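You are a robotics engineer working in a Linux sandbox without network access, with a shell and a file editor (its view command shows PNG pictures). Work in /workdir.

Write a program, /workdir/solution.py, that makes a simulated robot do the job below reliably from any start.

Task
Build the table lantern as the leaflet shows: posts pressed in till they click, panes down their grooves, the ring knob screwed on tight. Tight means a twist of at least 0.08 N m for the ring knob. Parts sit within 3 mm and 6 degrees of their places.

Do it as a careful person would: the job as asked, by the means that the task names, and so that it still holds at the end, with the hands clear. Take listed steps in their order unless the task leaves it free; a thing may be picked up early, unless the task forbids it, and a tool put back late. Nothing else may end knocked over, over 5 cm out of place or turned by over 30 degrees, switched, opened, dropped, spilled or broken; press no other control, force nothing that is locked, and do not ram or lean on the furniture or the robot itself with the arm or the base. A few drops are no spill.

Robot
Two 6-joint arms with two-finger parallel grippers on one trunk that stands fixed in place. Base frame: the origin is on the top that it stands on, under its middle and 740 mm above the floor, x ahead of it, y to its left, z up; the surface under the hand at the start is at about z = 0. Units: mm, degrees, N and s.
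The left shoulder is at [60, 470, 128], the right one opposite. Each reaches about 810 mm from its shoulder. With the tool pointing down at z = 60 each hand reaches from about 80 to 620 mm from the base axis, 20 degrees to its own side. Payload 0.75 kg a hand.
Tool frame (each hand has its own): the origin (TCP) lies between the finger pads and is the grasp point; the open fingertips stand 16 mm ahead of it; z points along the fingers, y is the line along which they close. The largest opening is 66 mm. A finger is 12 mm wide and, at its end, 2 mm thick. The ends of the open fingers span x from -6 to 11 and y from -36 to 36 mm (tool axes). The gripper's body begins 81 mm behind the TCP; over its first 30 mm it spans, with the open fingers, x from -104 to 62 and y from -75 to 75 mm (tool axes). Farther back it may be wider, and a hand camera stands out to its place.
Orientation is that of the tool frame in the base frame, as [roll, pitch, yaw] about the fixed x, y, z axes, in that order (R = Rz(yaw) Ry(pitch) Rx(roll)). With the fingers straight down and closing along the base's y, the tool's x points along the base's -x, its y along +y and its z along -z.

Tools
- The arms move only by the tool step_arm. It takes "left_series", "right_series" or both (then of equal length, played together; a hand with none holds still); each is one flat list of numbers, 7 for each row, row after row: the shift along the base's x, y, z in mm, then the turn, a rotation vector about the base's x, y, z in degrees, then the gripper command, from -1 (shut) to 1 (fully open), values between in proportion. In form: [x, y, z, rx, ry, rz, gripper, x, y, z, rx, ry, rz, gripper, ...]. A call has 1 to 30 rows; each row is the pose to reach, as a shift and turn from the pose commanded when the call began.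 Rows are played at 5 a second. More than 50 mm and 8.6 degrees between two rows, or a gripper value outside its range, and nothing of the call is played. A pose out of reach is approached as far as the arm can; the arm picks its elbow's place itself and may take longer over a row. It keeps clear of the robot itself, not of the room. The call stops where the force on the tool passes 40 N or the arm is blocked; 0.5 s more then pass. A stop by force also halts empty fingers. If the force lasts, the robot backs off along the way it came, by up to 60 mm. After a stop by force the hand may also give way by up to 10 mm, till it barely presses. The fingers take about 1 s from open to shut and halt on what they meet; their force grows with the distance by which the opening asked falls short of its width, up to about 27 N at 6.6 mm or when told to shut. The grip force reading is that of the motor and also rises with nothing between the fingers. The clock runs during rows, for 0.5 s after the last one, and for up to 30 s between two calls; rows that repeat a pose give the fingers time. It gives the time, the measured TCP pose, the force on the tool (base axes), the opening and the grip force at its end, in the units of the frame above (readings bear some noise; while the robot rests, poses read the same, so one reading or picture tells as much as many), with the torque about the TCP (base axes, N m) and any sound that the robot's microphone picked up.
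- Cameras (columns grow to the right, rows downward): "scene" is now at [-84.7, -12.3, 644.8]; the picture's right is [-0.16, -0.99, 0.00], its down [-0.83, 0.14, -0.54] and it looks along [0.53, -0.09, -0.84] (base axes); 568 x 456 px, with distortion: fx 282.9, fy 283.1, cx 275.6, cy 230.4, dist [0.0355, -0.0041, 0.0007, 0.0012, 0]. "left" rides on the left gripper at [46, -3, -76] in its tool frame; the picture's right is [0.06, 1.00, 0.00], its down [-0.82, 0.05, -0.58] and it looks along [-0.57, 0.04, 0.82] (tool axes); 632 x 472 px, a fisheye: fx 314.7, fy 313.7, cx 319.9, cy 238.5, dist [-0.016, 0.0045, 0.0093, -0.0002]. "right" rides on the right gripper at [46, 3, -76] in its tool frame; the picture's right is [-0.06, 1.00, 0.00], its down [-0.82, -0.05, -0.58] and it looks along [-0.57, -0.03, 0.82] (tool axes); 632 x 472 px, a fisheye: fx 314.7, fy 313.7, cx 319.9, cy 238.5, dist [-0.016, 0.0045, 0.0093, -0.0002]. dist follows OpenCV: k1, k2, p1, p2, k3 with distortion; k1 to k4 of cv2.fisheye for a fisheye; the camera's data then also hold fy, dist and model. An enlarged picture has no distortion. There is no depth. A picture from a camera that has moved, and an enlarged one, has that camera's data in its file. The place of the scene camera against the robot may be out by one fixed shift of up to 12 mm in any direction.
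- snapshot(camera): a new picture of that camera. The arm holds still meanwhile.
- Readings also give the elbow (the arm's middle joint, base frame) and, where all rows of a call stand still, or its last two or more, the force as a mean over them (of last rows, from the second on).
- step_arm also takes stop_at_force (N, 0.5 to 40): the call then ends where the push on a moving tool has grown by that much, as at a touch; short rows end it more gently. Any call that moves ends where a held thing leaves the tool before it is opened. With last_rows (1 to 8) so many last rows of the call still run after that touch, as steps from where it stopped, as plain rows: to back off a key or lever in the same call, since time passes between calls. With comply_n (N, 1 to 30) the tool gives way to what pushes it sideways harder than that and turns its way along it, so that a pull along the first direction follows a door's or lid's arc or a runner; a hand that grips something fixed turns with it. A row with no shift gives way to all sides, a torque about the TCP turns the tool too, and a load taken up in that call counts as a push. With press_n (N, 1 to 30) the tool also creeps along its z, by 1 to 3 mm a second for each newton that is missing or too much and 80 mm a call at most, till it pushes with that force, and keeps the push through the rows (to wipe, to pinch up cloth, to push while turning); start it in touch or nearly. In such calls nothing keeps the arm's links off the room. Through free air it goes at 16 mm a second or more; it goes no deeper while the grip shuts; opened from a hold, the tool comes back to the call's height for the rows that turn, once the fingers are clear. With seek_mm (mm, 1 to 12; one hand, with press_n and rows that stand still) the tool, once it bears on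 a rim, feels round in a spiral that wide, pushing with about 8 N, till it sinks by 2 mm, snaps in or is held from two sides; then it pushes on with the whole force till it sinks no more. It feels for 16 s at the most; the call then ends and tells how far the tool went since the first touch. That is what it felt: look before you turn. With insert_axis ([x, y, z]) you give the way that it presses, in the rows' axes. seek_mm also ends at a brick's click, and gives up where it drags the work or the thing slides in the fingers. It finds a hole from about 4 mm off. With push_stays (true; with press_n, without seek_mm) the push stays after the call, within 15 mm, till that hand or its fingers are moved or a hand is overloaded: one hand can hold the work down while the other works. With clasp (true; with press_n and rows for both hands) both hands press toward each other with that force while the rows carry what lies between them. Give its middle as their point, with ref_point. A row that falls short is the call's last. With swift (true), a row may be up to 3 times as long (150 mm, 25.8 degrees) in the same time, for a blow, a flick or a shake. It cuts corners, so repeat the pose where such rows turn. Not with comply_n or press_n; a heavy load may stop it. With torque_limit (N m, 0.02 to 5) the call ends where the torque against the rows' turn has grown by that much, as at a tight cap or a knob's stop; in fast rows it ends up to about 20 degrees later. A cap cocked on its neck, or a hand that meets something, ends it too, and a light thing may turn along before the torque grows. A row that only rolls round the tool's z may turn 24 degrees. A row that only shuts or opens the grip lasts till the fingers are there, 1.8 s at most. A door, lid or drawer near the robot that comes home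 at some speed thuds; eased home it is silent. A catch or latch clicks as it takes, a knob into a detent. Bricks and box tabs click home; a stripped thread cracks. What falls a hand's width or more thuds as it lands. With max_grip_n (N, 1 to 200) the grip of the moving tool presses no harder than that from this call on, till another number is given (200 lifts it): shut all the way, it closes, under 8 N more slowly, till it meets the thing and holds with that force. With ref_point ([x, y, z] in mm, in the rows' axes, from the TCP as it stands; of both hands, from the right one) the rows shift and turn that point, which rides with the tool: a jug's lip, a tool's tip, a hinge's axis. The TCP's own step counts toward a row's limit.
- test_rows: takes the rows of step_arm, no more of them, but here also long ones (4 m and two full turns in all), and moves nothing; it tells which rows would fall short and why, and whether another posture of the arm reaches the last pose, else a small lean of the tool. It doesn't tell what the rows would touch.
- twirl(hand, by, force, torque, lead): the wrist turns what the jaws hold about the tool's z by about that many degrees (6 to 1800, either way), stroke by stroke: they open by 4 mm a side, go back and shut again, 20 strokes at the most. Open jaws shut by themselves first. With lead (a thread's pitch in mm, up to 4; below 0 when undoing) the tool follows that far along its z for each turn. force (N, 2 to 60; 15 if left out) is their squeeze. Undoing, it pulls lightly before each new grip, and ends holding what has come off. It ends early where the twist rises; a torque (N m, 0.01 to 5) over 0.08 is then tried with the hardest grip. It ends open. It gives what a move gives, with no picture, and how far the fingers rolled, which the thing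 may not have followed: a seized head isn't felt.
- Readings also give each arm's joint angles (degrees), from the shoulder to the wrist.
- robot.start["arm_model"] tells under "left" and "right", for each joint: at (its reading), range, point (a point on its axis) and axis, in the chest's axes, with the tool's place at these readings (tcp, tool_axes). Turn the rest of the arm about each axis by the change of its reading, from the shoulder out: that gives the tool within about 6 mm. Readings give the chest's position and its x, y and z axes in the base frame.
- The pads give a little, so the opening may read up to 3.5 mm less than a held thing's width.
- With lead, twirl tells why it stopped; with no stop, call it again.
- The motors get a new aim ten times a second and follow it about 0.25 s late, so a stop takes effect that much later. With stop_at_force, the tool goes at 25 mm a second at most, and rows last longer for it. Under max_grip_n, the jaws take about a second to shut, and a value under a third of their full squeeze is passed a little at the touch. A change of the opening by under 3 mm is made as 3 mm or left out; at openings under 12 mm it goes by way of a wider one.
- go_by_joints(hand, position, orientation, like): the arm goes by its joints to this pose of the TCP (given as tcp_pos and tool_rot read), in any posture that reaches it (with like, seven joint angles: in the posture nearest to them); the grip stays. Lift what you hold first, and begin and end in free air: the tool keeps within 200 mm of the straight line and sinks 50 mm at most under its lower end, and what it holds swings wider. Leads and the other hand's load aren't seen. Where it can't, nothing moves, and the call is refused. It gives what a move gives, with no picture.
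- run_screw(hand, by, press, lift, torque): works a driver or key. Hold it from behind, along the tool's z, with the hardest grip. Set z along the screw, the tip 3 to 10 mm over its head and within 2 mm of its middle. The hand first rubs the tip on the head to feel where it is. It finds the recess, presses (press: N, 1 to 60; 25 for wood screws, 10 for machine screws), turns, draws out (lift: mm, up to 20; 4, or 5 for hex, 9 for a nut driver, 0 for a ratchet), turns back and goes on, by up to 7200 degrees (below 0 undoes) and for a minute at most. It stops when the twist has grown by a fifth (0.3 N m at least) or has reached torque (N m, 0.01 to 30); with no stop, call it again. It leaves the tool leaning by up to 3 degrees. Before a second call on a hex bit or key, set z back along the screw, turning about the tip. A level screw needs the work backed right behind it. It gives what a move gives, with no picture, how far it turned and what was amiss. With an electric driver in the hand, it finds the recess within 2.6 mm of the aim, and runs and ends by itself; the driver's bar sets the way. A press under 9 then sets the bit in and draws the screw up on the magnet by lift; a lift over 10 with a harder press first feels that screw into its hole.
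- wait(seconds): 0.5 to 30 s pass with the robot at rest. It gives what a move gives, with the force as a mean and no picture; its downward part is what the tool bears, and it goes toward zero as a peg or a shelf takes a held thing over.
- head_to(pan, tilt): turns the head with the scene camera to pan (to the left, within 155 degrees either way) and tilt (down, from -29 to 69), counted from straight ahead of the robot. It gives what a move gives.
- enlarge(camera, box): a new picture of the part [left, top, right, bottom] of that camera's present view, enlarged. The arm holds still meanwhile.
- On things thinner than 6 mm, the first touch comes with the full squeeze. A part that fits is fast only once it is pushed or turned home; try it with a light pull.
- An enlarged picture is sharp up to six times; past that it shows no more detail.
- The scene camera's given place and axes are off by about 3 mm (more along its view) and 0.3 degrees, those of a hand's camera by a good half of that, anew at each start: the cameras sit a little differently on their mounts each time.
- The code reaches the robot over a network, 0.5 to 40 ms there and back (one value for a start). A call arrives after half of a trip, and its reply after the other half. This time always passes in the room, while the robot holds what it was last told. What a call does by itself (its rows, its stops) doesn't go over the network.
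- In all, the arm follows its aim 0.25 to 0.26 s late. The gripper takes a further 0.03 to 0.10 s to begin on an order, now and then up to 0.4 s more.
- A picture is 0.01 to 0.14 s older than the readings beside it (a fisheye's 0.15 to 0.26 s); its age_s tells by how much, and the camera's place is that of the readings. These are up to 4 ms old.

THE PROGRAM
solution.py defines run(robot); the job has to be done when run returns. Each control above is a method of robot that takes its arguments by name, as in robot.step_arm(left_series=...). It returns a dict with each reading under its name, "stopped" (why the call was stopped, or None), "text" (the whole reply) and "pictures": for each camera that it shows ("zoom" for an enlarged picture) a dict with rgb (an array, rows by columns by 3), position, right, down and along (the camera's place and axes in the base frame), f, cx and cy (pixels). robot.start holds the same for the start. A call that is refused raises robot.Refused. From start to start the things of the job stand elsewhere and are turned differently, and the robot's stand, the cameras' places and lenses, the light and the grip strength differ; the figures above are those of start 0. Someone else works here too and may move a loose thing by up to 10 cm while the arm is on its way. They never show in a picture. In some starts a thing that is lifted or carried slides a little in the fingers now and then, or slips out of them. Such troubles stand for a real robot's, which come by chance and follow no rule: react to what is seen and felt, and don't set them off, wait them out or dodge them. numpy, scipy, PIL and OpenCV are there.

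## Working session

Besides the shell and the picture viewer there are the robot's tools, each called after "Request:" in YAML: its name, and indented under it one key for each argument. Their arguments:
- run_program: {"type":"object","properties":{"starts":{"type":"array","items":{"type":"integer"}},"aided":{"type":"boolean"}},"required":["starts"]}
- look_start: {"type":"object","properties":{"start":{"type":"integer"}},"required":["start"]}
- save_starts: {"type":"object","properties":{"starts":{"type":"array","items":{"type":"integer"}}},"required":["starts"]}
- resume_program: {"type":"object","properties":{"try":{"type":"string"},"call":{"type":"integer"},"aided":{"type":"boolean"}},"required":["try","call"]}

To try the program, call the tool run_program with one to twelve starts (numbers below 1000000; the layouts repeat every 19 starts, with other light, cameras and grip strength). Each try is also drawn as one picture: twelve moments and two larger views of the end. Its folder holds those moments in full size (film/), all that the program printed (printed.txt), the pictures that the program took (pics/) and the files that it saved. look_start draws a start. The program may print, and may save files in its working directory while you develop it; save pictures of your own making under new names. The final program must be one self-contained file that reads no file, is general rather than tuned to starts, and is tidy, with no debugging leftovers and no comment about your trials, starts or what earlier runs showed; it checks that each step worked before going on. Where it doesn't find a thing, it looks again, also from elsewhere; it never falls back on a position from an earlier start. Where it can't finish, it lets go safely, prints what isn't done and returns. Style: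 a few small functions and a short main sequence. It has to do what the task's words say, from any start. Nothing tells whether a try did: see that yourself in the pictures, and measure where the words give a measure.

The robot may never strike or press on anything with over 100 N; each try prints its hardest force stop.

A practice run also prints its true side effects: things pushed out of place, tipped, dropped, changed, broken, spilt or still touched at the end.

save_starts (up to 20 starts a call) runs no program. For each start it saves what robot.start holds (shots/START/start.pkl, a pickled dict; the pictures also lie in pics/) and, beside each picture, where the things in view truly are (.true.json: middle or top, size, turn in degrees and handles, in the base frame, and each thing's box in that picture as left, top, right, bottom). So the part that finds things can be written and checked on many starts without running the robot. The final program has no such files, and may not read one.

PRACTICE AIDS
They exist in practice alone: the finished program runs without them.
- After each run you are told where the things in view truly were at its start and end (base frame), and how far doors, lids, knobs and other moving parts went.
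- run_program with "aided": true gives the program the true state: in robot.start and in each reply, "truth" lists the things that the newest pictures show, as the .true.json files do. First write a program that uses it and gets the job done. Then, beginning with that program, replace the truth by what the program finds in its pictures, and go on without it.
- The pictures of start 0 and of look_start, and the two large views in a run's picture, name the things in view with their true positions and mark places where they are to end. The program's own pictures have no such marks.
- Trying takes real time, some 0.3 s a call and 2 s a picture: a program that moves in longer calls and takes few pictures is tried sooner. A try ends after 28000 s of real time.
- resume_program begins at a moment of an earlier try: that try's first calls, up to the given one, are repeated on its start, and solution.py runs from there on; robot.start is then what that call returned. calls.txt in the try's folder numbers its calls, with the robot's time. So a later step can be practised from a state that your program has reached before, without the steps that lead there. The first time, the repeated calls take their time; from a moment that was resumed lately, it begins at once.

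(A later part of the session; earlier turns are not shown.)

View /workdir/runs/043_start21/film.png

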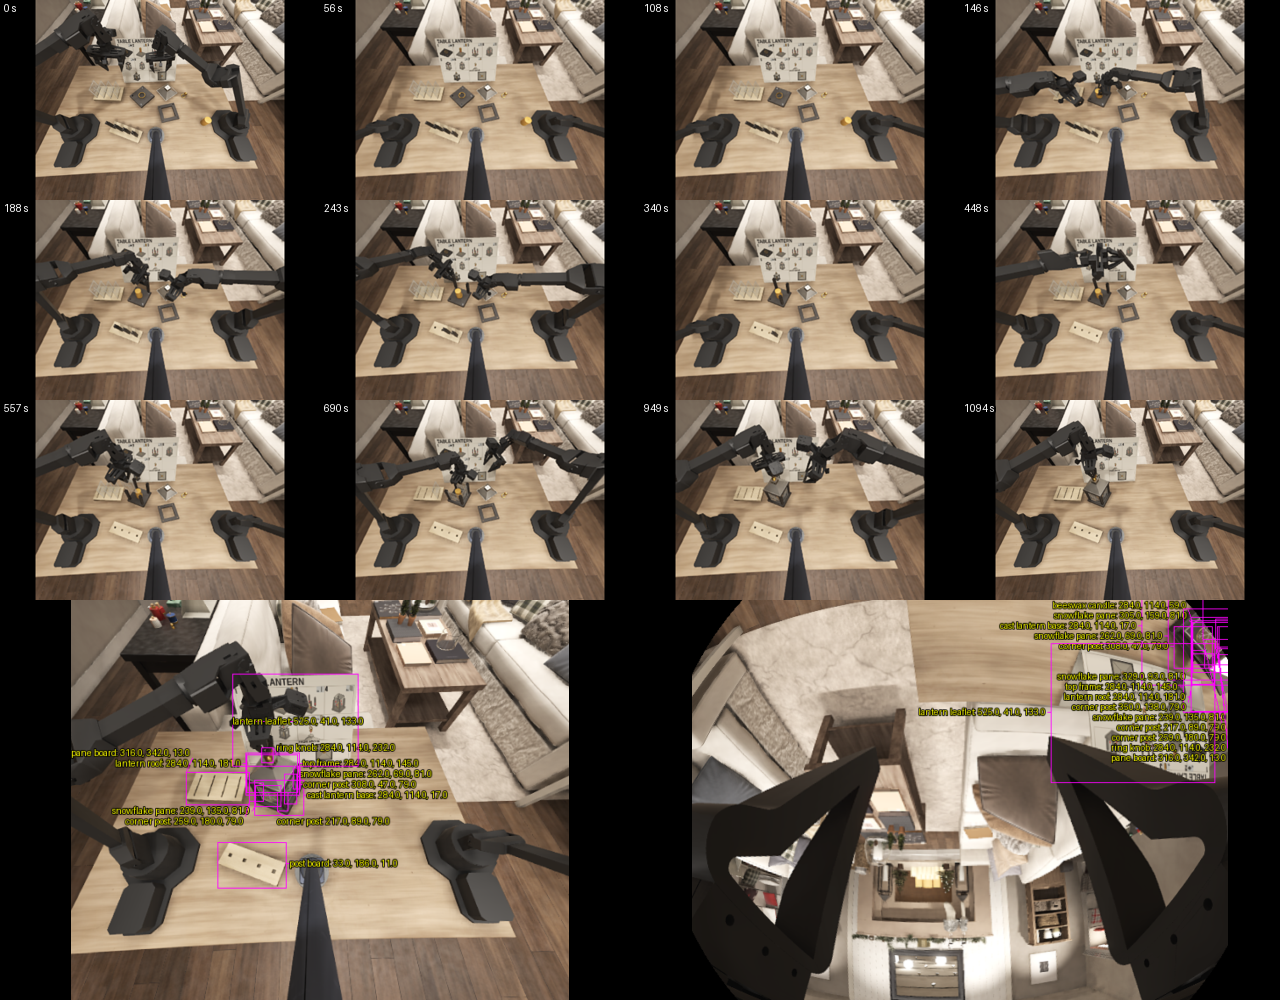

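```bash
cd /workdir && cp -r src /tmp/src_v4 && cat src/j_job.py
```

```text
# ---------------------------------------------------------------- finding the things

TABLE = np.array([*itertools.product(range(-40, 601, 80), range(-560, 561, 80), (0, 100)), (700, -300, 280), (700, 300, 280)])


class Bench:
    """The robot and the things on its table."""

    def __init__(self, robot):
        belief = Belief()
        Thing(belief, 'robot', robot_shape())
        self.scene = Camera(belief, robot, 'scene', None, camera_pose(robot.start['pictures']['scene']), spread(7, 0.3))
        self.hands = self.left, self.right = [Hand(belief, robot, side) for side in ('left', 'right')]
        self.left.other, self.right.other = self.right, self.left
        self.parts = [Part(belief, kind) for kind in (LEAFLET, BASE, POST_BOARD, PANE_BOARD, ROOF, FRAME, CANDLE, KNOB)]
        _, self.base, self.post_board, self.pane_board, self.roof, self.frame, self.candle, self.knob = self.parts
        self.posts = [Part(belief, POST, self.post_board, shift(x, 0, 21), spread([0.4, 0.4, 0.2], 1)) for x in SLOTS]
        self.panes = [Part(belief, PANE, self.pane_board, shift(x, 0, 25) @ turn(y=-1.75) @ turn(z=90) @ shift(z=-18),
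                           spread([0.7, 0.5, 0.3], [1.5, 0.2, 0.4])) for x in SLOTS]
        self.everything = self.parts + self.posts + self.panes


def park(*hands):
    for hand in hands:
        rest = np.array([5 * hand.linkage.signs[0], -35, 75, 0, 110, 0])
        if np.abs(hand.q - rest).max() > 5:
            travel(hand, rest)


def peer(hand, point, yaws=range(0, 360, 15), distance=280, past=()):
    """Takes the hand's camera to the easiest place from which it sees the point along one of these yaws,
    if it can, past these boxes."""
    for farther in (0, 70, 140):
        poses = holds(point, yaws, range(-40, 11, 10), apply(hand.camera.local, [0, 0, distance + farther]))
        cost = effort(hand, poses[None])
        cost[cost < np.inf] += 25 * crowding(clearance(hand, hand.angles(poses[cost < np.inf]), hand_balls(66)), 35)
        cost += (40 - box_gaps(np.linspace(point, (poses @ hand.camera.local)[:, :3, 3], 12)[2:], past).min(0)).clip(0) / 6
        if cost.min() < np.inf:
            hand.opening = 66
            return travel(hand, hand.angles(poses[cost.argmin()]))
    raise Trouble(f'the {hand.name} hand has no place to look from')


def views(bench, spot=None, first=0):
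    """The scene camera and the cameras of the empty hands in turn, each with its view of the table."""
    for hand in np.roll([None, *nearest_first(bench.hands, 0 if spot is None else spot)], -first):
        with contextlib.suppress(Trouble):
            park(*bench.hands)
            if hand and not hand.load:
                peer(hand, hand.linkage.shoulder * [4, 0.4, 0] if spot is None else spot * [1, 1, 0], distance=480)
                yield hand.camera, hand.camera.view(TABLE, 500)
        if not hand:
            yield bench.scene, bench.scene.view(TABLE, 850)


def upended(part):
    """The turn that swaps a part's ends."""
    return shift(*2 * part.shape.middle) @ turn(y=180)


def nearest_first(hands, point):
    return sorted(hands, key=lambda hand: norm(hand.linkage.shoulder - point))


def inspect(hands, part):
    """Tells by close looks whether a fallen part is where it is thought to be, and which way round a post is."""
    middle = apply(part.pose, part.shape.middle)
    for hand in nearest_first(hands, middle):
        with contextlib.suppress(Trouble):
            park(hand.other)
            peer(hand, middle, distance=230, past=boxes_of(hand.camera.others(part)))
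            view, others = hand.camera.view_of(part), hand.camera.others(part)
            if part.parent is None:
                view.leave_out(others)
            if hand.camera.see(view, part, FOUND if part.parent else part.kind.likeness - 0.04):
                if part.kind is POST and part.parent is None:
                    ends = [fit(view, part.shape, part.pose @ T, spread([0.5, 0.5, 4], 0.5), others) for T in (np.eye(4), upended(part))]
                    DBG.append(('ends', ends[0].score, ends[1].score))
                    if ends[1].score > ends[0].score:
                        part.put(None, ends[1].pose, spread(1.5, 1))
                return True
    return False


def retrieve(bench, part):
    """Finds a part that has fallen: in a slot or seat beneath where it was last, or wherever it has come to rest."""
    part.lose()
    haunts = [(parent, local, spread(1, 1)) for parent, local in part.haunts
              if parent and norm(apply(parent.pose @ local, part.shape.middle)[:2] - part.fell[:2]) < 45]
    lying = ((None, *guess) for camera, view in views(bench, part.fell) for guess in camera.guesses(view, part))
    for guess in itertools.chain(haunts, lying):
        part.put(*guess)
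        if inspect(bench.hands, part):
            if part.kind is PANE and part.pose[2, 2] < 0:
                part.put(None, part.pose @ upended(part), spread(2, 1))
            return
        part.put(None, NOWHERE, spread(1, 1))


def find(bench, first=0):
    """Looks for all that stands loose or is being worked on: where it should be, then all over the table."""
    parts = [part for part in bench.everything if (part.parent is None or part.haunts) and not part.hold]
    for camera, view in views(bench, None, first):
        parts = [part for part in parts if not (part.fell is None and camera.see(view, part) or part.squarely and camera.discover(view, part))]
        if not any(part.squarely for part in parts):
            break
    for part in parts:
        if part.haunts and (part.lost or not inspect(bench.hands, part)):
            retrieve(bench, part)
    park(*bench.hands)


def require(parts):
    for part in parts:
        if part.lost:
            raise Trouble(f'cannot find the {part.name}')


def survey(bench):
    """Finds everything, and learns how each arm errs from looks at things that the scene camera has seen."""
    for hand in bench.hands:
        hand.find_aim()
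        hand.swing([hand.q - 15 * SHOULDER])
        park(hand)
        hand.camera.look(hand)
    find(bench)
    require(bench.parts)
    for hand, thing in ((bench.right, bench.roof), (bench.left, bench.post_board)):
        for target in (thing, bench.base):
            with contextlib.suppress(Trouble):
                peer(hand, target.pose[:3, 3], distance=330)
                hand.camera.look(target)
        park(hand)


def confirm(bench, hands, *things):
    """Looks at the things with the hands' cameras and, if none of them finds one, with the scene camera."""
    for thing, found in zip(things, np.any([hand.camera.look(*things) for hand in hands], 0)):
        if not found and not bench.scene.look(thing)[0]:
            raise Trouble(f'the {thing.name} is not where it was expected')


def find_wick(bench, candle):
    """Tells the ends of a lying candle apart by the pale wick."""
    hand, flip = bench.left if candle.pose[1, 3] > 0 else bench.right, upended(candle)
    peer(hand, apply(candle.pose, [0, 0, 35]), yaw_of(candle.pose @ turn(y=-90)) + np.array([0, 180, *either(15, 165, 150)]), 240)
    if (inv(candle.pose) @ hand.camera.pose)[2, 3] < 35:
        candle.put(None, candle.pose @ flip, candle.slack() / 4 + spread(0.2, 0.2))
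    confirm(bench, [hand], candle)
    spots = apply(candle.pose, [[x, y, 72] for x, y in itertools.product(np.linspace(-5, 5, 21), repeat=2)])
    view = hand.camera.view(apply(candle.pose, circle(25, 70)))
    u, v = np.clip(view.project(spots), 0, view.size - 1).astype(int).T
    paleness = cv2.blur(view.rgb, (3, 3))[v, u, 2] / (cv2.blur(view.rgb, (3, 3))[v, u, 0] + 1.0)
    DBG.append(np.percentile(paleness, [50, 97]))
    if np.percentile(paleness, 97) < 1.2 * np.median(paleness):
        candle.put(None, candle.pose @ flip, candle.slack() / 16 + spread(0.2, 0.2))


# ---------------------------------------------------------------- taking and passing

def grips(hand, grip):
    """Whether the fingers stand as far apart as they do in this grip."""
    return max(grip.width - 5, 0.5) < hand.gap < grip.width + 3


def check_hold(part):
    if not grips(part.hold.hand, part.hold.grip):
        raise Trouble(f'the {part.name} is not in the fingers')


def close_on(part, hold):
    """Shuts the fingers, which centre the part between them."""
    hand, grip, pose = hold
    hand.grip(0)
    if not grips(hand, grip):
        raise Trouble(f'the fingers have missed the {part.name}')
    part.attach(hand)
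    part.hold = hold
    part.doubt(part.in_fingers([0.3, 5, 0.3], [5, 0.3, 5]))
    hand.belief.learn(hand, part, inv(pose), inv(part.in_fingers([100, 0.3, 100], [0.3, 100, 0.4])))


def grab(part, hold, seen):
    """Closes the hand on the part, guided by looks at the things in seen."""
    hand, grip, pose = hold
    hand.opening = grip.opening
    travel(hand, hand.angles(part.pose @ pose @ shift(z=-grip.depth - 15)))
    if not hand.camera.look(*seen)[0] and seen[0].shape is not PANE.shape:
        raise Trouble(f'the {seen[0].name} is not where it was expected')
    hand.line(part.pose @ pose @ shift(z=-grip.depth), 20)
    hand.line(part.pose @ pose, 10)
    hand.camera.look(*seen)
    hand.settle(part.pose @ pose, PAD, 1.5)
    close_on(part, hold)


def back_off(hand):
    """Takes the hand clear of other things: up with a load, else backward."""
    for _ in range(8):
        if clearance(hand, hand.q) < 8:
            hand.line(shift(z=20) @ hand.pose if hand.load else hand.pose @ shift(z=-20), 7)


def pick(part, hold):
    """Grips the part and lifts it clear of where it stood."""
    part.haunts.append((part.parent, part.local))
    if part.kind is PANE and part.parent is None and not inspect([hold.hand], part):
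        raise Trouble('the pane is not where it was expected')
    grab(part, hold, [part.parent, part] if part.parent else [part])
    part.started = False
    hold.hand.line(shift(z=40) @ hold.hand.pose, 6, hold=2)
    back_off(hold.hand)
    check_hold(part)


def hand_over(part, hold):
    """Passes the part to the other hand in the air."""
    (giver, given, _), (taker, grip, pose), random = part.hold, hold, np.random.default_rng(0)
    park(taker)
    meetings = poses_of(shift(300, 0, 240), np.c_[random.uniform(-130, 130, (8000, 3)),
                                                  Rotation.random(8000, 0).as_rotvec(degrees=True)])
    giving = np.array([meetings @ inv(part.local) @ shift(z=z) for z in (0, -60)])
    getting = np.array([meetings @ pose @ shift(z=z) for z in (0, -grip.depth - 15)])
    cost = effort(giver, giving) + effort(taker, getting)
    cost += meetings[:, 2, 2] < (0.8 if part.kind is PANE else -1)
    best = np.argsort(cost)[:min(60, np.isfinite(cost).sum())]
    room = np.minimum(clearance(giver, giver.angles(giving[:, best])),
                      clearance(taker, taker.angles(getting[:, best]), grip.balls, [part])).min(0)
    if not (room > 30).any():
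        raise Trouble(f'the hands cannot meet to pass the {part.name}')
    travel(giver, giver.angles(giving[0, best[np.argmin(cost[best] + 10 * crowding(room, 30))]]))
    check_hold(part)
    part.doubt(part.in_fingers(0.5, 2))
    giver.camera.look(part)
    grab(part, hold, [giver] if part.kind is PANE else [part])
    giver.grip(given.opening)
    giver.line(giver.pose @ shift(z=-60), 12)
    park(giver)


TIP = 3.65, 0, 15.7     # the end of the shut fingers in the tool frame
SHUT = Grip(0, 0, 50, np.eye(4)[None])


def shove(hands, part):
    """Sets the shut fingertips on a lying part that no hand can take, and drags it to where it has more room."""
    point = apply(part.pose, part.shape.middle) + [0, 0, part.kind.grips[0].width / 2 - 4]
    if part.kind is KNOB:
        point = apply(part.pose, [0, 0, 29]) - [0, 0, 3]
    moves = poses_of(np.eye(4), np.c_[[*itertools.product(range(-120, 121, 12), repeat=2)], np.zeros((441, 4))])
    room, passable = way_room(part, moves @ part.pose)
    reach = np.min([norm(point + moves[:, :3, 3] - hand.linkage.shoulder, axis=1) for hand in hands], 0)
    length = norm(moves[:, :3, 3], axis=1)
    cost = np.where(passable & (length > 20), crowding(room.clip(max=60), 0) * 8 + np.abs(reach - 400) / 100 + length / 200, np.inf)
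    moves, cost = moves[np.argsort(cost)[:40]], np.sort(cost)[:40]
    presses = holds(point, yaw_of(part.pose @ turn(y=-90)) + np.array(either(45, 135, 15)), range(-40, 41, 10), TIP)
    presses = np.vstack([presses @ shift(*TIP) @ turn(x=lean) @ shift(*np.negative(TIP)) for lean in (0, -15, 15, -30, 30)])
    starts, ends = np.broadcast_arrays(presses, moves[:, None] @ presses)
    poses = np.array([shift(z=50) @ starts, starts, ends, shift(z=50) @ ends]).reshape(4, -1, 4, 4)
    costs = np.array([strain(hand, SHUT, shift(z=3) @ poses, [part], np.repeat(cost, len(presses))) for hand in hands])
    if costs.min() == np.inf:
        raise Trouble(f'no hand can get at the {part.name}')
    h, i = np.unravel_index(costs.argmin(), costs.shape)
    hand, press, move = hands[h], inv(part.pose) @ poses[1, i], moves[i // len(presses)]
    park(hand.other)
    hand.opening = 0
    travel(hand, hand.angles(poses[0, i]))
    hand.camera.look(part)
    hand.settle(shift(z=12) @ part.pose @ press, TIP, 1.5)
    hand.line(part.pose @ press, 3, free=False)
    hand.line(move @ part.pose @ press, 6, free=False)
    hand.line(shift(z=50) @ hand.pose)
    part.put(None, move @ part.pose, turned(part.pose, spread([6, 6, 3], [5, 5, 12]), part.shape.middle))
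    part.fell = apply(part.pose, part.shape.middle)
    part.haunts.append((None, part.local))


def move_base(bench):
    """Drags the base, bearing half its weight, till it stands where the hands reach all its places."""
    base, grip = bench.base, BASE.grips[0]
    for _ in range(4):
        site = choose_site(bench.hands, base, places(bench))
        if norm(twist_of(inv(base.pose) @ site)) < 2:
            return
        ends = np.array([base.pose @ grip.holds @ shift(z=-grip.depth - 15), base.pose @ grip.holds, site @ grip.holds])
        along = np.abs(ends[1, :, :3, 1] @ (site - base.pose)[:3, 3])
        cost = np.array([strain(hand, grip, ends, [base], -along / 30) for hand in bench.hands])
        if cost.min() == np.inf:
            raise Trouble('no hand can move the base')
        h, i = np.unravel_index(cost.argmin(), cost.shape)
        hand = bench.hands[h]
        grab(base, Hold(hand, grip, grip.holds[i]), [base])
        try:
            lift = hand.lean(-6, PAD)
            hand.bias = hand.bias + lift
            hand.play([hand.aim + lift] * 2)
            hand.line(site @ inv(base.local), 5, free=False, hold=3)
            hand.bias = hand.bias - lift
            hand.play([hand.aim - lift] * 2)
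        finally:
            hand.grip(grip.opening)
            base.leave(None, shift(*base.pose[:2, 3]) @ turn(z=yaw_of(base.pose)), spread([5, 5, 0.2], [0.1, 0.1, 10]))
        hand.line(hand.pose @ shift(z=-grip.depth - 15))
        confirm(bench, [hand], base)
        park(hand)
        bench.scene.look(base)


# ---------------------------------------------------------------- putting in

NUDGES = (0, 0), (0, 0), (0, 2), (0, -2), (2, 0), (-2, 0)    # mm beside its place at which a part is tried


def offset(part, seat, place):
    """The part's twist from its place on the seat."""
    return twist_of(inv(seat.pose @ place) @ part.pose)


def lowering(hand, part, mm):
    """The turn of the shoulder that lowers the part by so much."""
    return SHOULDER * np.degrees(mm / norm((part.pose[:3, 3] - hand.linkage.shoulder)[:2]))


def line_up(hand, part, seat, place, height):
    """Holds the part this high over what takes it, so that the shoulder alone will lower it to its entry."""
    kind = part.kind
    q = hand.angles(seat.pose @ place @ shift(z=kind.entry) @ inv(part.local))
    hand.settle(hand.pose_at(q - lowering(hand, part, kind.clear - kind.entry + height)), apply(part.local, [0, 0, kind.foot]))


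def enter(hand, part, seat, place):
    """Lowers the part through its entry, at first by the shoulder alone, so that the other joints stay
    where they stick; tells whether it went in."""
    drop = offset(part, seat, place)[2] - part.kind.entry + 4
    arc = np.linspace(hand.q, hand.q + lowering(hand, part, drop), int(drop / 2) + 1)[1:]
    end = seat.pose @ place @ shift(z=part.kind.entry - 10) @ inv(part.local)
    onward = [] if part.kind is KNOB else hand.straight(hand.pose_at(arc[-1]), end, 3)
    hand.follow([*arc, arc[-1], *onward], free=False)
    return offset(part, seat, place)[2] < part.kind.entry - (1 if part.kind is KNOB else 4.5)


def put_in(bench, hand, part, seat, place):
    """Brings the held part over its place, watched by the other hand's camera too, and slides it home."""
    kind, above = part.kind, seat.pose @ place @ shift(z=part.kind.clear)
    travel(hand, hand.angles(above @ inv(part.local)) - 3 * SHOULDER)
    check_hold(part)
    yaws = yaw_of(above) + np.array(either(45, 135, 15)) if kind is PANE else range(0, 360, 15)
    with contextlib.suppress(Trouble):
        peer(hand.other, apply(above, [0, 0, 10]), yaws)
    for nudge in NUDGES:
        aim = place @ shift(*nudge)
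        part.doubt(part.in_fingers([1.5, 0.1, 1.5], [0.2, 1.5, 0.2]))
        confirm(bench, [hand, hand.other], seat, part)
        line_up(hand, part, seat, aim, 5)
        for camera in (hand.camera, hand.other.camera):
            camera.look(seat, part)
        line_up(hand, part, seat, aim, 4)
        hand.heard = ''
        if enter(hand, part, seat, aim):
            break
        hand.line(seat.pose @ place @ shift(z=kind.clear + 7) @ inv(part.local), 5)
        check_hold(part)
    else:
        raise Trouble(f'the {part.name} does not enter')
    for z in [z for z in (80, 40, -2) if z < kind.entry and kind is not KNOB]:
        hand.line(seat.pose @ aim @ shift(z=z) @ inv(part.local), 4, free=False)
        if offset(part, seat, place)[2] > z + 7:
            raise Trouble(f'the {part.name} sticks')


def press_home(hand, post):
    """Bears down on the post, harder each time, till it clicks."""
    for newtons in (10, 14, 18, 22, 26):
        if 'snap' not in hand.heard and 'click' not in hand.heard:
            aim, lean = hand.aim, hand.lean(newtons, post.local[:3, 3])
            hand.play([aim + share * lean for share in (0.3, 0.6, 0.8, 0.9, 1, 1, 1, 1, 0.6, 0.3, 0)])
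    if 'snap' not in hand.heard and 'click' not in hand.heard:
        raise Trouble('a post does not click')


def regrip(hand, knob, roof, place):
    """Lets go of the ring, rolls back by half a turn and pinches it again."""
    hold, before = knob.hold, yaw_of(inv(roof.pose) @ knob.pose)
    hand.grip(46)
    height = np.clip(offset(knob, roof, place)[2] - 0.5, 0, 6.4)
    knob.leave(roof, place @ shift(z=height) @ turn(z=before + 180), spread([0.3, 0.3, 1], [0.5, 0.5, 3]))
    hand.spin(-180)
    hand.camera.look(roof, knob)
    hand.settle(knob.pose @ hold.pose, (0, 0, 0), 1.2)
    hand.relax(hand.lean(2, PAD))
    close_on(knob, hold)


def screw_on(hand, knob, roof, place):
    """Turns the knob down its stud till it is tight."""
    hand.relax(hand.lean(2, PAD))
    for step in range(200):
        if hand.joints.reading[5] > 150:
            regrip(hand, knob, roof, place)
        hand.spin(20)
        knob.started = True
        DBG.append(('screw', 20 * step + 20, hand.gap, hand.reply[hand.name + '_ft_torque'], hand.reply[hand.name + '_force'], offset(knob, roof, place)[:5]))
        if abs(hand.reply[hand.name + '_ft_torque'][2]) > 0.3:
            return
    raise Trouble('the knob does not get tight')


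def let_go(hand, part, seat, place):
    """Opens and withdraws."""
    grip = part.hold.grip
    hand.relax()
    hand.grip(grip.opening)
    part.leave(seat, place, spread([1, 1, 2], [1, 1, 15]) if part.kind is KNOB else spread(1, 1))
    hand.line(hand.pose @ shift(z=-grip.depth), 12, hold=2)


def install(bench, parts, seat, place):
    """Puts one of these like parts in its place, going on with one that is begun, and strikes it from the list."""
    require(parts)
    park(*bench.hands)
    if parts[0].kind is CANDLE and parts[0].pose[2, 2] < 0.5 and not parts[0].hold:
        find_wick(bench, parts[0])
    begun = [part for part in parts if part.haunts]
    try:
        (_, part, chain), place = choose(bench.hands, begun or parts, seat.pose @ place)
    except Trouble:
        part = (begun or parts)[0]
        if part.kind in (CANDLE, POST, KNOB) and part.parent is None and abs(part.pose[2, 2]) < 0.7:
            shove(bench.hands, part)
        raise
    hand, place = chain[-1].hand, inv(seat.pose) @ place
    if part.started and part.parent is seat:
        grab(part, chain[-1], [seat, part])
    else:
        if not part.hold:
            pick(part, chain[0])
        for hold in chain[1:]:
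            hand_over(part, hold)
        if part.kind is KNOB:
            place = place @ turn(z=hand.angles(seat.pose @ place @ inv(part.local))[5] + 160)
        part.haunts.append((seat, place))
        put_in(bench, hand, part, seat, place)
    if part.kind is POST:
        press_home(hand, part)
    if part.kind is KNOB:
        screw_on(hand, part, seat, shift(z=66))
        place = place @ turn(z=yaw_of(inv(seat.pose @ place) @ part.pose))
    let_go(hand, part, seat, place)
    confirm(bench, [hand, hand.other], seat, part)
    miss = offset(part, seat, place)
    DBG.append(('sits', miss))
    if part.kind is not POST and (norm(miss[:3]) > (3 if part.kind is PANE else 2.5) or np.degrees(np.arccos(pose_of(miss)[2, 2])) > 4):
        raise Trouble(f'the {part.name} does not sit in its place')
    part.haunts = []
    parts.remove(part)


# ---------------------------------------------------------------- when something goes wrong

def free_hands(bench):
    """Takes both arms away from what they may touch; what is no longer in the fingers counts as lost."""
    for hand in bench.hands:
        if hand.load:
            hand.grip(0)
        if hand.load and not grips(hand, hand.load.hold.grip):
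            hand.load.lose()
        elif hand.load and hand.load.started:
            hand.load.leave(bench.roof, inv(bench.roof.pose) @ hand.load.pose, spread(1, 3))
    for hand in sorted(bench.hands, key=lambda hand: bool(hand.load)):
        with contextlib.suppress(Trouble):
            if not hand.load and hand.opening == 0:
                hand.grip(min(66, hand.gap + 20))
            back_off(hand)
            park(hand)


def persist(bench, step, *arguments):
    """Does a step; after a trouble it finds out where everything is now, and tries again."""
    for attempt in range(7):
        try:
            if attempt:
                free_hands(bench)
                find(bench, max(0, attempt - 2) % 3)
            return step(bench, *arguments)
        except Trouble as trouble:
            print('Trouble:', trouble)
    raise Trouble('giving up')


def set_down(hand):
    """Puts a held part back in its board or, failing that, on a free spot of the table."""
    part = hand.load
    spots = [parent.pose @ local for parent, local in part.haunts[:1] if parent and parent.kind in (POST_BOARD, PANE_BOARD)]
    spots += [shift(x, y) @ rest for x in range(150, 500, 60) for y in range(-400, 401, 80) for rest in part.kind.rests[::2]]
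    for spot in spots:
        q = hand.angles(np.array([shift(z=z) @ spot @ inv(part.local) for z in (25, 0)]))
        if hand.spare(q).min() > 1 and clearance(hand, q[0]) > 5 and clearance(hand, q[1], part.hold.grip.balls, [part]) > 0:
            travel(hand, q[0])
            hand.settle(hand.pose_at(q[0]), part.local[:3, 3])
            hand.line(spot @ inv(part.local), 4, free=False)
            return let_go(hand, part, None, spot)
    raise Trouble(f'there is no place to set the {part.name} down')


# ---------------------------------------------------------------- the job

def places(bench):
    """The leaflet's steps: the like parts of which one is taken, and its place on the base; far corners first."""
    corners = sorted(square(50, 24), key=lambda p: -norm(apply(bench.base.pose, p) - bench.left.linkage.shoulder))
    return ([([bench.candle], shift(z=24))] + [(bench.posts, shift(*corner)) for corner in corners]
            + [(bench.panes, turn(z=yaw) @ shift(0, 50, 24)) for yaw in QUARTERS]
            + [([bench.frame], shift(z=139.3)), ([bench.roof], shift(z=143.3)), ([bench.knob], shift(z=209.3))])


def build(bench, steps):
    for parts, place in steps[:]:
        seat, place = (bench.roof, shift(z=66)) if parts[0] is bench.knob else (bench.base, place)
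        persist(bench, install, parts, seat, place)
        steps.pop(0)


def run(robot):
    bench = Bench(robot)
    steps = places(bench)
    try:
        persist(bench, survey)
        persist(bench, move_base)
        steps = places(bench)
        build(bench, steps)
    except Trouble:
        print('Not done:', ', '.join(parts[0].name for parts, _ in steps))
        free_hands(bench)
        for hand in bench.hands:
            with contextlib.suppress(Trouble):
                if hand.load:
                    set_down(hand)
    free_hands(bench)
```

```bash
cd /workdir && cat src/f_arm.py src/g_plan.py
```

```text
# ---------------------------------------------------------------- moving an arm

PLAY = np.array([0.35, 0.17, 0.43, 0.08, 0.08, 0.26])   # degrees by which each moving joint trails its aim,
DRAG = np.array([0, 0.38, 0, 0, 0, 0])                  # more of that for each unit of load,
SAG = np.array([0, 0.82, 0.53, 0.5, 0.5, 0])            # and degrees by which it gives way to that load
SWAY = spread(1.2, 0.3)                                 # the tool's error beyond the joints' errors
PER_DEGREE = np.array([8, 9, 6, 3, 3.5, 1.5])           # mm that the hand travels for a degree of each joint
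STIFFNESS = np.array([3.8, 3.8, 3.2, 1.7, 1.7, 1.7])    # N m for each degree that a joint is short of its aim
SHOULDER, ROLL = np.eye(6)[[1, 5]]


class Hand(Thing):
    """One arm's tool frame, with its camera, and the moves that make up for the joints' friction."""

    def __init__(self, belief, robot, side):
        self.robot, self.linkage = robot, Linkage(robot.start['arm_model'][side], np.array([0, 0, 128.0]))
        self.joints = Joints(belief, self.linkage)
        super().__init__(belief, side, None, self.joints, np.eye(4), SWAY)
        self.heard = ''
        self.note(robot.start)
        self.mount = inv(self.read) @ camera_pose(robot.start['pictures'][side])
        self.camera = Camera(belief, robot, side, self, self.mount, spread(1.7, 0.2))
        self.opening, self.other = 66.0, None
        self.lose_aim()

    @property
    def q(self):
        return self.joints.q

    @property
    def load(self):
        return next((thing for thing in self.belief.things() if thing.parent is self), None)

    def lose_aim(self):
        """For when the robot has changed the commanded pose by itself."""
        self.bias = np.zeros(6)
        self.aim, self.aim_known = self.aim_for(self.joints.reading, 0), False

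    def aim_for(self, reading, way):
        """What to command so that joints that move this way (1 or -1) come to rest at these readings."""
        load = self.linkage.loads(reading)
        return reading + self.bias - SAG * load + way * (PLAY + DRAG * np.abs(load))

    def find_aim(self):
        """In free air: commands the present pose outright, so that later rows start from a known pose."""
        if not self.aim_known:
            self.lose_aim()
            T = self.linkage.tool(self.aim)
            turned = Rotation.from_matrix(T[:3, :3]).as_euler('xyz', degrees=True)
            with contextlib.suppress(self.robot.Refused):
                self.note(self.robot.go_by_joints(hand=self.name, position=T[:3, 3].tolist(), orientation=turned.tolist(),
                                                  like=self.reply[self.name + '_joint angles']))
                self.aim_known = True

    def note(self, reply):
        """Takes in the readings of a reply."""
        self.reply, self.gap = reply, reply[self.name + '_finger_gap']
        self.shape = hand_shape(round(self.gap, 1))
        self.heard += reply.get('text', '').partition('heard:')[2].partition('\n')[0]
        read = shift(*reply[self.name + '_tcp_pos'])
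        read[:3, :3] = Rotation.from_euler('xyz', reply[self.name + '_tool_rot'], degrees=True).as_matrix()
        self.track(read, np.array(reply[self.name + '_joint angles'])[Linkage.USED] * self.linkage.signs)

    def track(self, read, reading):
        """Takes in the tool's pose as the motors read it, given joint readings near it."""
        self.read = read
        J, miss = self.linkage.slopes(reading), twist_of(inv(self.linkage.tool(reading)) @ self.read)
        reading = reading + J.T @ np.linalg.solve(J @ J.T + spread(1.5, 1), miss)
        if self.joints.reading is not None:
            kept = np.exp(-norm((reading - self.joints.reading) * PER_DEGREE) / 400)
            self.local = pose_of(kept * twist_of(self.local))
            self.belief.cov[self.at] *= kept
            self.belief.cov[:, self.at] *= kept
            self.doubt((1 - kept ** 2) * SWAY)
        self.joints.reading = reading
        self.joints.correct()

    def angles(self, T):
        return self.linkage.angles(T @ inv(self.local))

    def pose_at(self, q):
        return self.linkage.tool(q) @ self.local

    def spare(self, q):
        """Degrees left to the nearest joint limit, those of a nearly straight elbow counting less."""
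        inward = self.linkage.signs[0]
        low = np.array([min(76.5 * inward, -62 * inward), -100, 20, -170, 10, -172])
        high = np.array([max(76.5 * inward, -62 * inward), 68, 145, 170, 124, 172])
        reading = q - self.q + self.joints.reading
        return np.nan_to_num(np.minimum((reading - low) * [1, 1, 0.25, 1, 1, 1], high - reading).min(-1), nan=-99)

    def follow(self, path, hold=1, free=True):
        """Plays true joint angles row by row. In free air it learns how far the arm sags from its aim."""
        at, aim, aims, used = self.joints.reading, self.aim, [], False
        for q in path:
            reading = self.joints.reading_at(q)
            moves = np.abs(reading - at) * PER_DEGREE > 0.25
            aim = np.where(moves, self.aim_for(reading, np.sign(reading - at)), aim)
            at, used = np.where(moves, reading, at), used | moves
            aims.append(aim)
        self.play(aims + aims[-1:] * hold)
        if free and self.aim_known:
            self.bias = np.clip(self.bias + 0.4 * used * (at - self.joints.reading).clip(-1, 1), -2, 2)

    def play(self, aims):
        """Commands these joint angles, with rows in between where the steps are long."""
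        steps, aims = itertools.pairwise([self.aim, *aims]), []
        for a, b in steps:
            way = twist_of(inv(self.linkage.tool(a)) @ self.linkage.tool(b))
            turning = norm(way[3:]) / (8 if (a != b)[:5].any() else 23)
            aims += list(np.linspace(a, b, int(max(norm(way[:3]) / 46, turning)) + 2)[1:])
        for first in range(0, len(aims), 30):
            start, rows = self.linkage.tool(self.aim), []
            for self.aim in aims[first:first + 30]:
                T = self.linkage.tool(self.aim)
                rows += [*(T - start)[:3, 3], *twist_of(T @ inv(start))[3:], self.opening / 33 - 1]
            try:
                self.note(self.robot.step_arm(**{self.name + '_series': [float(x) for x in rows]}))
            except self.robot.Refused as refusal:
                self.lose_aim()
                raise Trouble(f'a move of the {self.name} arm was refused: {refusal}')
            if self.reply['stopped'] or 'out of reach' in self.reply['text']:
                self.lose_aim()
            if self.reply['stopped']:
                raise Trouble(f'the {self.name} arm was {self.reply["stopped"]}')

    def swing(self, postures):
        """Goes through the postures by the joints."""
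        path = []
        for a, b in itertools.pairwise([self.q, *postures]):
            ways = np.array([self.linkage.slopes(q) @ (b - a) for q in np.linspace(a, b, 5)])
            rows = int(max(norm(ways[:, :3], axis=1).max() / 36, norm(ways[:, 3:], axis=1).max() / 6.5)) + 1
            path += [*np.linspace(a, b, rows + 1)[1:], b]
        self.follow(path, 2)

    def straight(self, start, end, pace):
        """The postures along the straight way between two tool poses, pace mm apart."""
        way = twist_of(inv(start) @ end)
        rows = int(max(norm(way[:3]), 3 * norm(way[3:])) / pace) + 1
        path = self.angles(np.array([between(start, end, (i + 1) / rows) for i in range(rows)]))
        if self.spare(path).min() < -2:
            raise Trouble(f'the {self.name} arm cannot reach')
        return path

    def line(self, T, pace=10.0, **how):
        self.follow(self.straight(self.pose, T, pace), **how)

    def settle(self, T, point, within=0.8, tries=5):
        """In free air, takes this point of the tool frame to where it is at the pose T. The big joints
        stick and slip by millimetres, so the wrist takes out what is left sideways."""
        for _ in range(tries):
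            miss, twist = apply(T, point) - apply(self.pose, point), twist_of(T @ inv(self.pose))[3:]
            if norm(miss[:2]) > 4 or abs(miss[2]) > 2 or norm(twist[:2]) > 0.9:
                self.line(T)
            elif norm(miss[:2]) > within or abs(twist[2]) > 0.5:
                J = carry(shift(*-apply(self.pose, point)) @ self.pose) @ self.linkage.slopes(self.q)
                weight = np.array([1, 1, 0.2, 0.5, 0.5, 1.2])
                step = np.linalg.lstsq(weight[:, None] * J[:, 3:], weight * np.r_[miss, twist], rcond=None)[0]
                self.follow([self.q + np.r_[0, 0, 0, step]])
            else:
                break

    def lean(self, newtons, point):
        """The change of aim with which this point of the tool frame bears down that much harder."""
        J = carry(shift(*-apply(self.pose, point)) @ self.pose) @ self.linkage.slopes(self.q)
        return -np.degrees(J[2] * newtons / 1000) / STIFFNESS

    def grip(self, opening):
        self.opening = opening
        self.play([self.aim] * 3)

    def relax(self, extra=0.0):
        """Centres each joint's aim in its friction, so that the arm has no urge to creep."""
        self.play([self.aim_for(self.joints.reading, 0) + extra])

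    def spin(self, degrees):
        """Rolls the tool about its own axis."""
        self.play([self.aim + ROLL * degrees])


# ---------------------------------------------------------------- keeping clear

def robot_shape():
    """The table top, the camera mast and the feet of the arms."""
    S = Shape().box(2000, -500, 0).box(45, 0, 40).box((80, 30), 0, 750, -55)
    for y in (470, -470):
        S.box(95, 0, 25, 60, y).box(60, 0, 165, 60, y)
    return S


def box_points(shape):
    """Points along the edges of a shape's boxes."""
    points = []
    for middle, half in shape.boxes:
        grid = np.array(list(itertools.product(*(np.linspace(-1, 1, int(h / 12) + 2) for h in half))))
        points.append(apply(middle, grid[(np.abs(grid) == 1).sum(1) > 1] * half))
    return np.vstack(points)


def boxes_of(placed):
    """The boxes of these pairs of a shape and its pose."""
    return [(T @ middle, half) for shape, T in placed for middle, half in shape.boxes]


def box_gaps(points, boxes):
    """Each point's distance to the nearest box."""
    least = np.full(points.shape[:-1], 1e3, np.float32)
    for middle, half in boxes:
        beyond = np.abs(apply(inv(middle).astype(np.float32), points.astype(np.float32))) - half.astype(np.float32)
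        outside = np.maximum(beyond, 0)
        deepest = np.maximum(np.maximum(beyond[..., 0], beyond[..., 1]), beyond[..., 2])
        least = np.minimum(least, np.where(deepest > 0, np.sqrt(np.einsum('...i,...i', outside, outside)), deepest))
    return least


def arm_balls(hand, q, balls):
    """Centres and radii of these balls of the tool frame, followed by seven along the arm's links."""
    frames = hand.linkage.frames(q)
    shoulder, elbow, wrist = (frames[i][..., None, :3, 3] for i in (1, 2, 4))
    links = [a + np.array(shares)[:, None] * (b - a) for a, b, shares in
             ((shoulder, elbow, [0.5, 0.75, 1]), (elbow, wrist, [0.2, 0.4, 0.6, 0.8]))]
    centres = np.concatenate([apply(frames[-1] @ hand.local, balls[:, :3]), *links], -2)
    return centres, np.r_[balls[:, 3], 35, 35, 45, 30, 30, 32, 32]


def clearance(hand, q, balls=None, ignore=()):
    """For each posture, the least distance (mm) from the arm to everything else. Without balls that stand
    for the gripper, it counts as it is now, with its load."""
    if balls is None:
        carried = [apply(t.local, box_points(t.shape)) for t in hand.family()[1:]]
        balls = np.vstack([hand_balls(hand.gap), *(np.c_[points, 0 * points[:, 0]] for points in carried)])
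    centres, radii = arm_balls(hand, q, balls)
    boxes = boxes_of((t.shape, t.pose) for t in hand.belief.things() if t.parent is not hand and t not in ignore)
    gaps = [box_gaps(centres, boxes) - radii]
    far = np.r_[np.abs(balls[:, 2] + 175) > 40, [False] * 7]
    for mine, theirs, their_radii in ((far, centres[..., -7:, :], radii[-7:] - 25),
                                      (slice(None), *arm_balls(hand.other, hand.other.q, hand_balls(hand.other.gap)[::2]))):
        apart = norm(centres[..., mine, None, :] - theirs[..., None, :, :], axis=-1)
        gaps.append((apart - their_radii).min(-1) - radii[mine])
    return np.concatenate(gaps, -1).min(-1)


def travel(hand, goal):
    """Takes the arm to a posture by a way that keeps clear of everything."""
    hand.find_aim()
    ends = np.array([hand.q, goal])
    room = clearance(hand, ends) - 1
    random = np.random.default_rng(0)
    stops = hand.q + random.random((200, 1)) * (goal - hand.q)
    stops += random.normal([0, -15, -10, 0, 0, 0], [15, 15, 20, 15, 20, 15], stops.shape) * random.random((200, 1)) * 1.5
    stops = np.vstack([ends, ends + [0, -8, 0, 0, 0, 0], stops])
    stops = np.vstack([ends, stops[2:][(hand.spare(stops[2:]) > 2) & (clearance(hand, stops[2:]) > 25)]])
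    length = cdist(stops * PER_DEGREE, stops * PER_DEGREE)
    cost = length + 60

    @functools.cache
    def clear(i, j):
        q = np.linspace(stops[i], stops[j], int(length[i, j] / 12) + 2)
        needed = (room + 0.15 * cdist(q * PER_DEGREE, ends * PER_DEGREE)).min(1).clip(max=25)
        return (clearance(hand, q) >= needed).all()

    while clear.cache_info().currsize < 1500:
        before, way = dijkstra(cost, indices=1, return_predecessors=True)[1], [0]
        if before[0] < 0:
            break
        while way[-1] != 1:
            way.append(before[way[-1]])
        blocked = [(i, j) for i, j in zip(way, way[1:]) if not clear(i, j)]
        if not blocked:
            return hand.swing(stops[way[1:]])
        for i, j in blocked:
            cost[i, j] = cost[j, i] = np.inf
    raise Trouble(f'no clear way for the {hand.name} arm')
```

```bash
cd /workdir && cat dev/hooks.py; ls runs/043_start21 | head -50; sed -n 1,30p dev/drops.py
```

```text
# ---- development hooks (never part of the final file)
import pickle as _pk, os as _os, time as _time, sys as _sys, traceback as _tb
np.set_printoptions(precision=1,suppress=True,linewidth=220)
LOG=[];CALLS=[0];_t0=_time.time();_F=[None]
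def say(*a):
    if _F[0] is None: _F[0]=open('log.txt','w') if 'runs' in _os.getcwd() else _sys.stdout
    print(*a,file=_F[0],flush=True)
class _Dbg(list):
    def append(s,x): say('    dbg',*(x if isinstance(x,tuple) else [x]))
DBG=_Dbg()
class Counted:
    def __init__(s,robot): s._r=robot;s.start=robot.start;s.Refused=robot.Refused;s.truth=robot.start.get('truth');s.clock=0
    def __getattr__(s,n):
        if n.startswith('__'): raise AttributeError(n)
        f=getattr(s._r,n)
        def g(**k):
            try: r=f(**k)
            except s.Refused as e: CALLS[0]+=1;say('   !! refused',n,e);raise
            CALLS[0]+=1
            if r.get('truth'): s.truth=r['truth']
            s.clock=r.get('clock',s.clock)
            if r.get('stopped') or 'out of reach' in r.get('text',''): say('   !!',n,r.get('stopped'),[l[:200] for l in r['text'].split('\n') if 'out of reach' in l])
            snd=[l for l in r.get('text','').split('\n') if 'heard' in l]
            if snd: say('   ~~',snd)
            return r
        return g
def _draw(view,shape,T,others,name):
    im=((view.rgb/255.)**0.7*255).astype(np.uint8)[:,:,::-1].copy()
    s=visible(view,shape,T,others,1500)
    if len(s[0]):
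        d=misfit(view,s,T[None],False)[0]
        for p,e in zip(view.project(apply(T,s[0])),d): cv2.circle(im,tuple(np.rint(p).astype(int)),0 if e<1.5 else 1,(0,255,0) if e<1.5 else (0,0,255),-1)
    cv2.putText(im,name,(65,18),0,.55,(0,255,255),1)
    _os.makedirs('fits',exist_ok=True);cv2.imwrite('fits/'+name.split(' ')[0]+'.jpg',im,[1,88]);return len(s[0])
_fit=fit;_last=[]
def fit(view,shape,T,cov,others,*a):
    f=_fit(view,shape,T,cov,others,*a)
    if not a: _last.append(f.score)
    _V[:]=view,shape,others;return f
_V=[]
_learn=Camera.learn
def learn(self,thing,f,*a):
    if f.pose is None: say('  not found',thing.name);return False
    C=self.belief.error(self,thing);t=twist_of(inv(thing.pose)@f.pose);view,shape,others=_V;sc='/'.join('%.2f'%x for x in _last);_last.clear()
    if f.score==0: say(f'  [--- c{CALLS[0]}] {self.name}>{thing.name} hidden');return False
    n=_draw(view,shape,f.pose,others,f'{len(LOG):03d} {self.name} {thing.name} {f.score:.2f}');r=_learn(self,thing,f,*a)
    say(f'  [{len(LOG):03d} c{CALLS[0]}] {self.name}>{thing.name} {sc or "%.2f"%f.score} n{n} d{t} chi{t@inv(C+spread(.2,.1))@t:.0f} sd{np.sqrt(np.diag(self.belief.error(self,thing)))}'+('' if r else ' NO'))
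    LOG.append(0);return r
Camera.learn=learn
def _wrap(name,before=None,after=None):
    f=globals()[name]
    def g(*a,**k):
        if before: before(*a,**k)
        r=f(*a,**k)
        if after: after(r,*a,**k)
        return r
    globals()[name]=g
def _ft(h): return h.reply[h.name+'_force'],h.reply[h.name+'_ft_torque']
def _stamp(): return f'c{CALLS[0]} t{_B[0].left.robot.clock:.0f} r{_time.time()-_t0:.0f}'
_B=[None];_N=[0]
def _inst(b,parts,seat,place):
    _N[0]=1+sum(p.parent in (b.base,b.roof) and p not in parts for p in b.everything if p is not b.base);save(b,'%02d_c%d'%(_N[0],CALLS[0]));say('==',_N[0],parts[0].name,_stamp())
_wrap('install',_inst)
_wrap('move_base',lambda b:(save(b,'00_c%d'%CALLS[0]),say('== base',_stamp())))
_wrap('choose',None,lambda r,*a:say(' way %.1f'%r[0].cost,[(h.hand.name,twist_of(h.pose).round().tolist()) for h in r[0].holds]))
_wrap('choose_site',None,lambda r,h,b,s:say(' site',twist_of(r),'from',twist_of(b.pose),_stamp()))
_wrap('grab',None,lambda r,p,H,seen:say(' grabbed gap',H[0].gap,'hold err',twist_of(inv(H[2])@inv(p.local)),'grip',H[0].reply[H[0].name+'_grip_force']))
_wrap('pick',None,lambda r,p,H:say(' lifted',H[0].gap,*_ft(H[0]),_stamp()))
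_wrap('line_up',None,lambda r,h,p,s,pl,z:say(' hover',offset(p,s,pl),'q',h.q))
_wrap('enter',None,lambda r,h,p,s,pl:say(' enter',r,offset(p,s,pl),*_ft(h)))
_wrap('put_in',lambda b,h,p,s,pl:(save(b,'%02dp_c%d'%(_N[0],CALLS[0])),say(' put_in',_stamp())),lambda r,b,h,p,s,pl:say(' down',offset(p,s,pl),*_ft(h),h.gap))
_wrap('free_hands',lambda b:(save(b,'free_c%d'%CALLS[0]),say(' FREE',[(h.name,h.gap,h.pose[:3,3]) for h in b.hands if h.load],_stamp())))
_wrap('find',None,lambda r,b,*a:say(' found',*[f'{p.name[:6]}{p.pose[:3,3].round().astype(int)}' for p in b.everything if p.kind is not LEAFLET and p.parent is None]))
_wrap('search',None,lambda r,*a:r[1].score<.63 and say('   search best %.2f'%r[1].score,None if r[0] is None else r[0][:3,3]))
_wrap('inspect',lambda b,p:say(' inspect',p.name,p.parent and p.parent.name,apply(p.pose,p.shape.middle),p.pose[:3,2]*100,'truth',[(t['centre'],t['yaw'],t['tilt']) for t in getattr(b[0].robot,'truth',None) or [] if p.name in t['name'] and norm(np.subtract(t['centre'],apply(p.pose,p.shape.middle)))<45]),lambda r,b,p:say(' inspected',r,apply(p.pose,p.shape.middle),p.pose[:3,2]*100,_stamp()))
_wrap('shove',lambda h,p:(save(_B[0],'shove_c%d'%CALLS[0]),say(' shove',apply(p.pose,p.shape.middle),_stamp())),lambda r,h,p:say(' shoved to',apply(p.pose,p.shape.middle),_stamp()))
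_wrap('peer',None,lambda r,h,*a,**k:say(' peer',h.name,h.q))
_Ti=Trouble.__init__
def _ti(s,*a): say(' TROUBLE',*a,'c%d'%CALLS[0]);_Ti(s,*a)
Trouble.__init__=_ti
def true_pose(t):
    x,y,z=t['centre'];n=t['name']
    if 'knob' in n: return shift(x,y,z)@turn(z=t['yaw'])@turn(x=t['tilt']+.5*(t['tilt']>100))@shift(z=-23)
    if 'bees' in n and t['tilt']>80: return shift(x,y,0)@turn(z=t['yaw']+90)@shift(-35,0,20)@turn(y=90)
    dz={'cast':17,'snow':57,'bees':35,'top ':6,'corn':56,'post':10.5,'pane':12.5}.get(n[:4],37.5 if 'roof' in n else 132.5)
    T=shift(x,y,z-dz)@turn(z=t['yaw'])
    if abs(T[2,3])<1.1: T[2,3]=0
    return T
class _P(_pk.Pickler):
    def persistent_id(s,o):
        if isinstance(o,Counted): return 'robot'
        if isinstance(o,type) and globals().get(o.__name__) is o: return o.__name__
        if isinstance(o,(Kind,Grip,Shape)):
            for k,v in globals().items():
                if v is o: return k
                if isinstance(v,Kind):
                    if v.shape is o: return k+'.shape'
                    for i,g in enumerate(v.grips):
                        if g is o: return f'{k}.grips[{i}]'
def save(bench,tag):
    if "runs" not in _os.getcwd(): return
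    with open(f'state_{tag}.pkl','wb') as f: _P(f).dump((bench,CALLS[0],_N[0]))
def load(robot,path):
    class U(_pk.Unpickler):
        def persistent_load(s,k): return robot if k=='robot' else eval(k)
    bench,CALLS[0],_N[0]=U(open(path,'rb')).load();_B[0]=bench
    for p in bench.everything: p.__dict__.setdefault('started',False);p.__dict__.setdefault('fell',None)
    return bench
class Off:
    Refused=KeyError;clock=0
    def __init__(s,n): s.start=_pk.load(open(f'/workdir/shots/{n}/start.pkl','rb'))
def offline(n):
    import json
    tr=json.load(open(f'/workdir/shots/{n}/pics/000_scene.true.json'))['things'];b=Bench(Off(n))
    for p in b.parts: p.put(None,true_pose([t for t in tr if p.name in t['name']][0]),spread(1,1))
    for h in b.hands: h.joints.reading=np.array([5*h.linkage.signs[0],-35,75,0,110,0.]);h.joints.correct()
    return b
_Bi=Bench.__init__
def _bi(s,r): _B[0]=s;_Bi(s,r)
Bench.__init__=_bi
_run=run;STATE=None
def go_on(robot,path):
    import glob
    b=load(robot,glob.glob('/workdir/runs/'+path+'*')[0]);steps=[(ps,pl) for ps,pl in places(b) if ps and not any(p.parent in (b.base,b.roof) and norm(p.local[:3,3]-pl[:3,3])<9 for p in b.everything)]
    try: build(b,steps)
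    except Trouble as t: print('not done')
    free_hands(b)
def run(robot):
    try: go_on(Counted(robot),STATE) if STATE else _run(Counted(robot))
    except Exception: say(_tb.format_exc());raise
    finally: say('END',_stamp());print('END',_stamp(),'step',_N[0])
calls.txt
film
film.png
fits
log.txt
pics
printed.txt
solution.py
state_00_c30.pkl
state_01_c44.pkl
state_01p_c52.pkl
state_02_c68.pkl
state_02p_c77.pkl
state_03_c95.pkl
state_03p_c104.pkl
state_04_c137.pkl
state_04p_c146.pkl
state_05_c163.pkl
state_05_c177.pkl
state_05_c189.pkl
state_05_c213.pkl
state_05_c231.pkl
state_05p_c265.pkl
state_06_c283.pkl
state_06p_c292.pkl
state_07_c312.pkl
state_07p_c321.pkl
state_08_c340.pkl
state_08p_c349.pkl
state_09_c366.pkl
state_09p_c377.pkl
state_10_c393.pkl
state_10p_c403.pkl
state_11_c420.pkl
state_11p_c429.pkl
state_12_c446.pkl
state_12p_c466.pkl
state_free_c165.pkl
state_free_c177.pkl
state_free_c189.pkl
state_free_c213.pkl
state_free_c674.pkl
# offline: the scene views after each practice drop
exec(open('/workdir/solution.py').read())
CASES=[('041_start0',[(436,306,27),(467,15,2),(456,100,19),(463,73,18)]),('041_start6',[(576,350,2),(407,428,18),(356,151,44),(327,173,45)]),
('041_start11',[(424,152,2),(406,133,16),(420,143,16),(414,133,21)]),('041_start15',[(474,444,19),(347,57,67),(543,248,48)]),
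('040_start3',[(252,-103,20),(350,138,8),(223,253,8)]),('040_start12',[(523,-236,24),(391,104,18)])]
def cases():
    for run_,truths in CASES:
        log=open(f'runs/{run_}/log.txt').read();cs=[int(c) for c in re.findall(r'dropped for practice c(\d+)',log)]
        for c,t in zip(cs,truths): yield run_,c,np.array(t,float)
    yield '028_start9',155,np.array([329,46,33.])
def case(run_,c):
    P=picnums(run_);b=load(Off(int(run_.split('start')[1])),f'runs/{run_}/state_free_c{c}.pkl')
    part=[h.load for h in b.hands if h.load][0];part.lose()
    for h in b.hands: h.joints.reading=np.array([5*h.linkage.signs[0],-35,75,0,110,0.]);h.joints.correct()
    calls=[int(l.split()[0]) for l in open(f'runs/{run_}/calls.txt') if ' enlarge' in l and int(l.split()[0])>c]
    run12=[k for k in calls[:16] if k-calls[0]==calls.index(k)]
    return b,part,View(stitched([pic(run_,P[k]) for k in run12],850),b.scene.pose)
if __name__=='__main__':
    say=lambda *a:None
    sel=list(map(int,_sys.argv[1:]))
    for i,(run_,c,t) in enumerate(cases()):
        if i not in sel: continue
        b,part,view=case(run_,c)
        for p in b.parts[1:4]: b.scene.see(view,p)
        t0=_time.time();G=b.scene.guesses(view,part)
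        print(i,run_,part.name,'fell',part.fell,'true',t,[int(norm(apply(T,part.shape.middle)-t)) for T,_ in G],'%.0fs'%(_time.time()-t0),flush=True)
```

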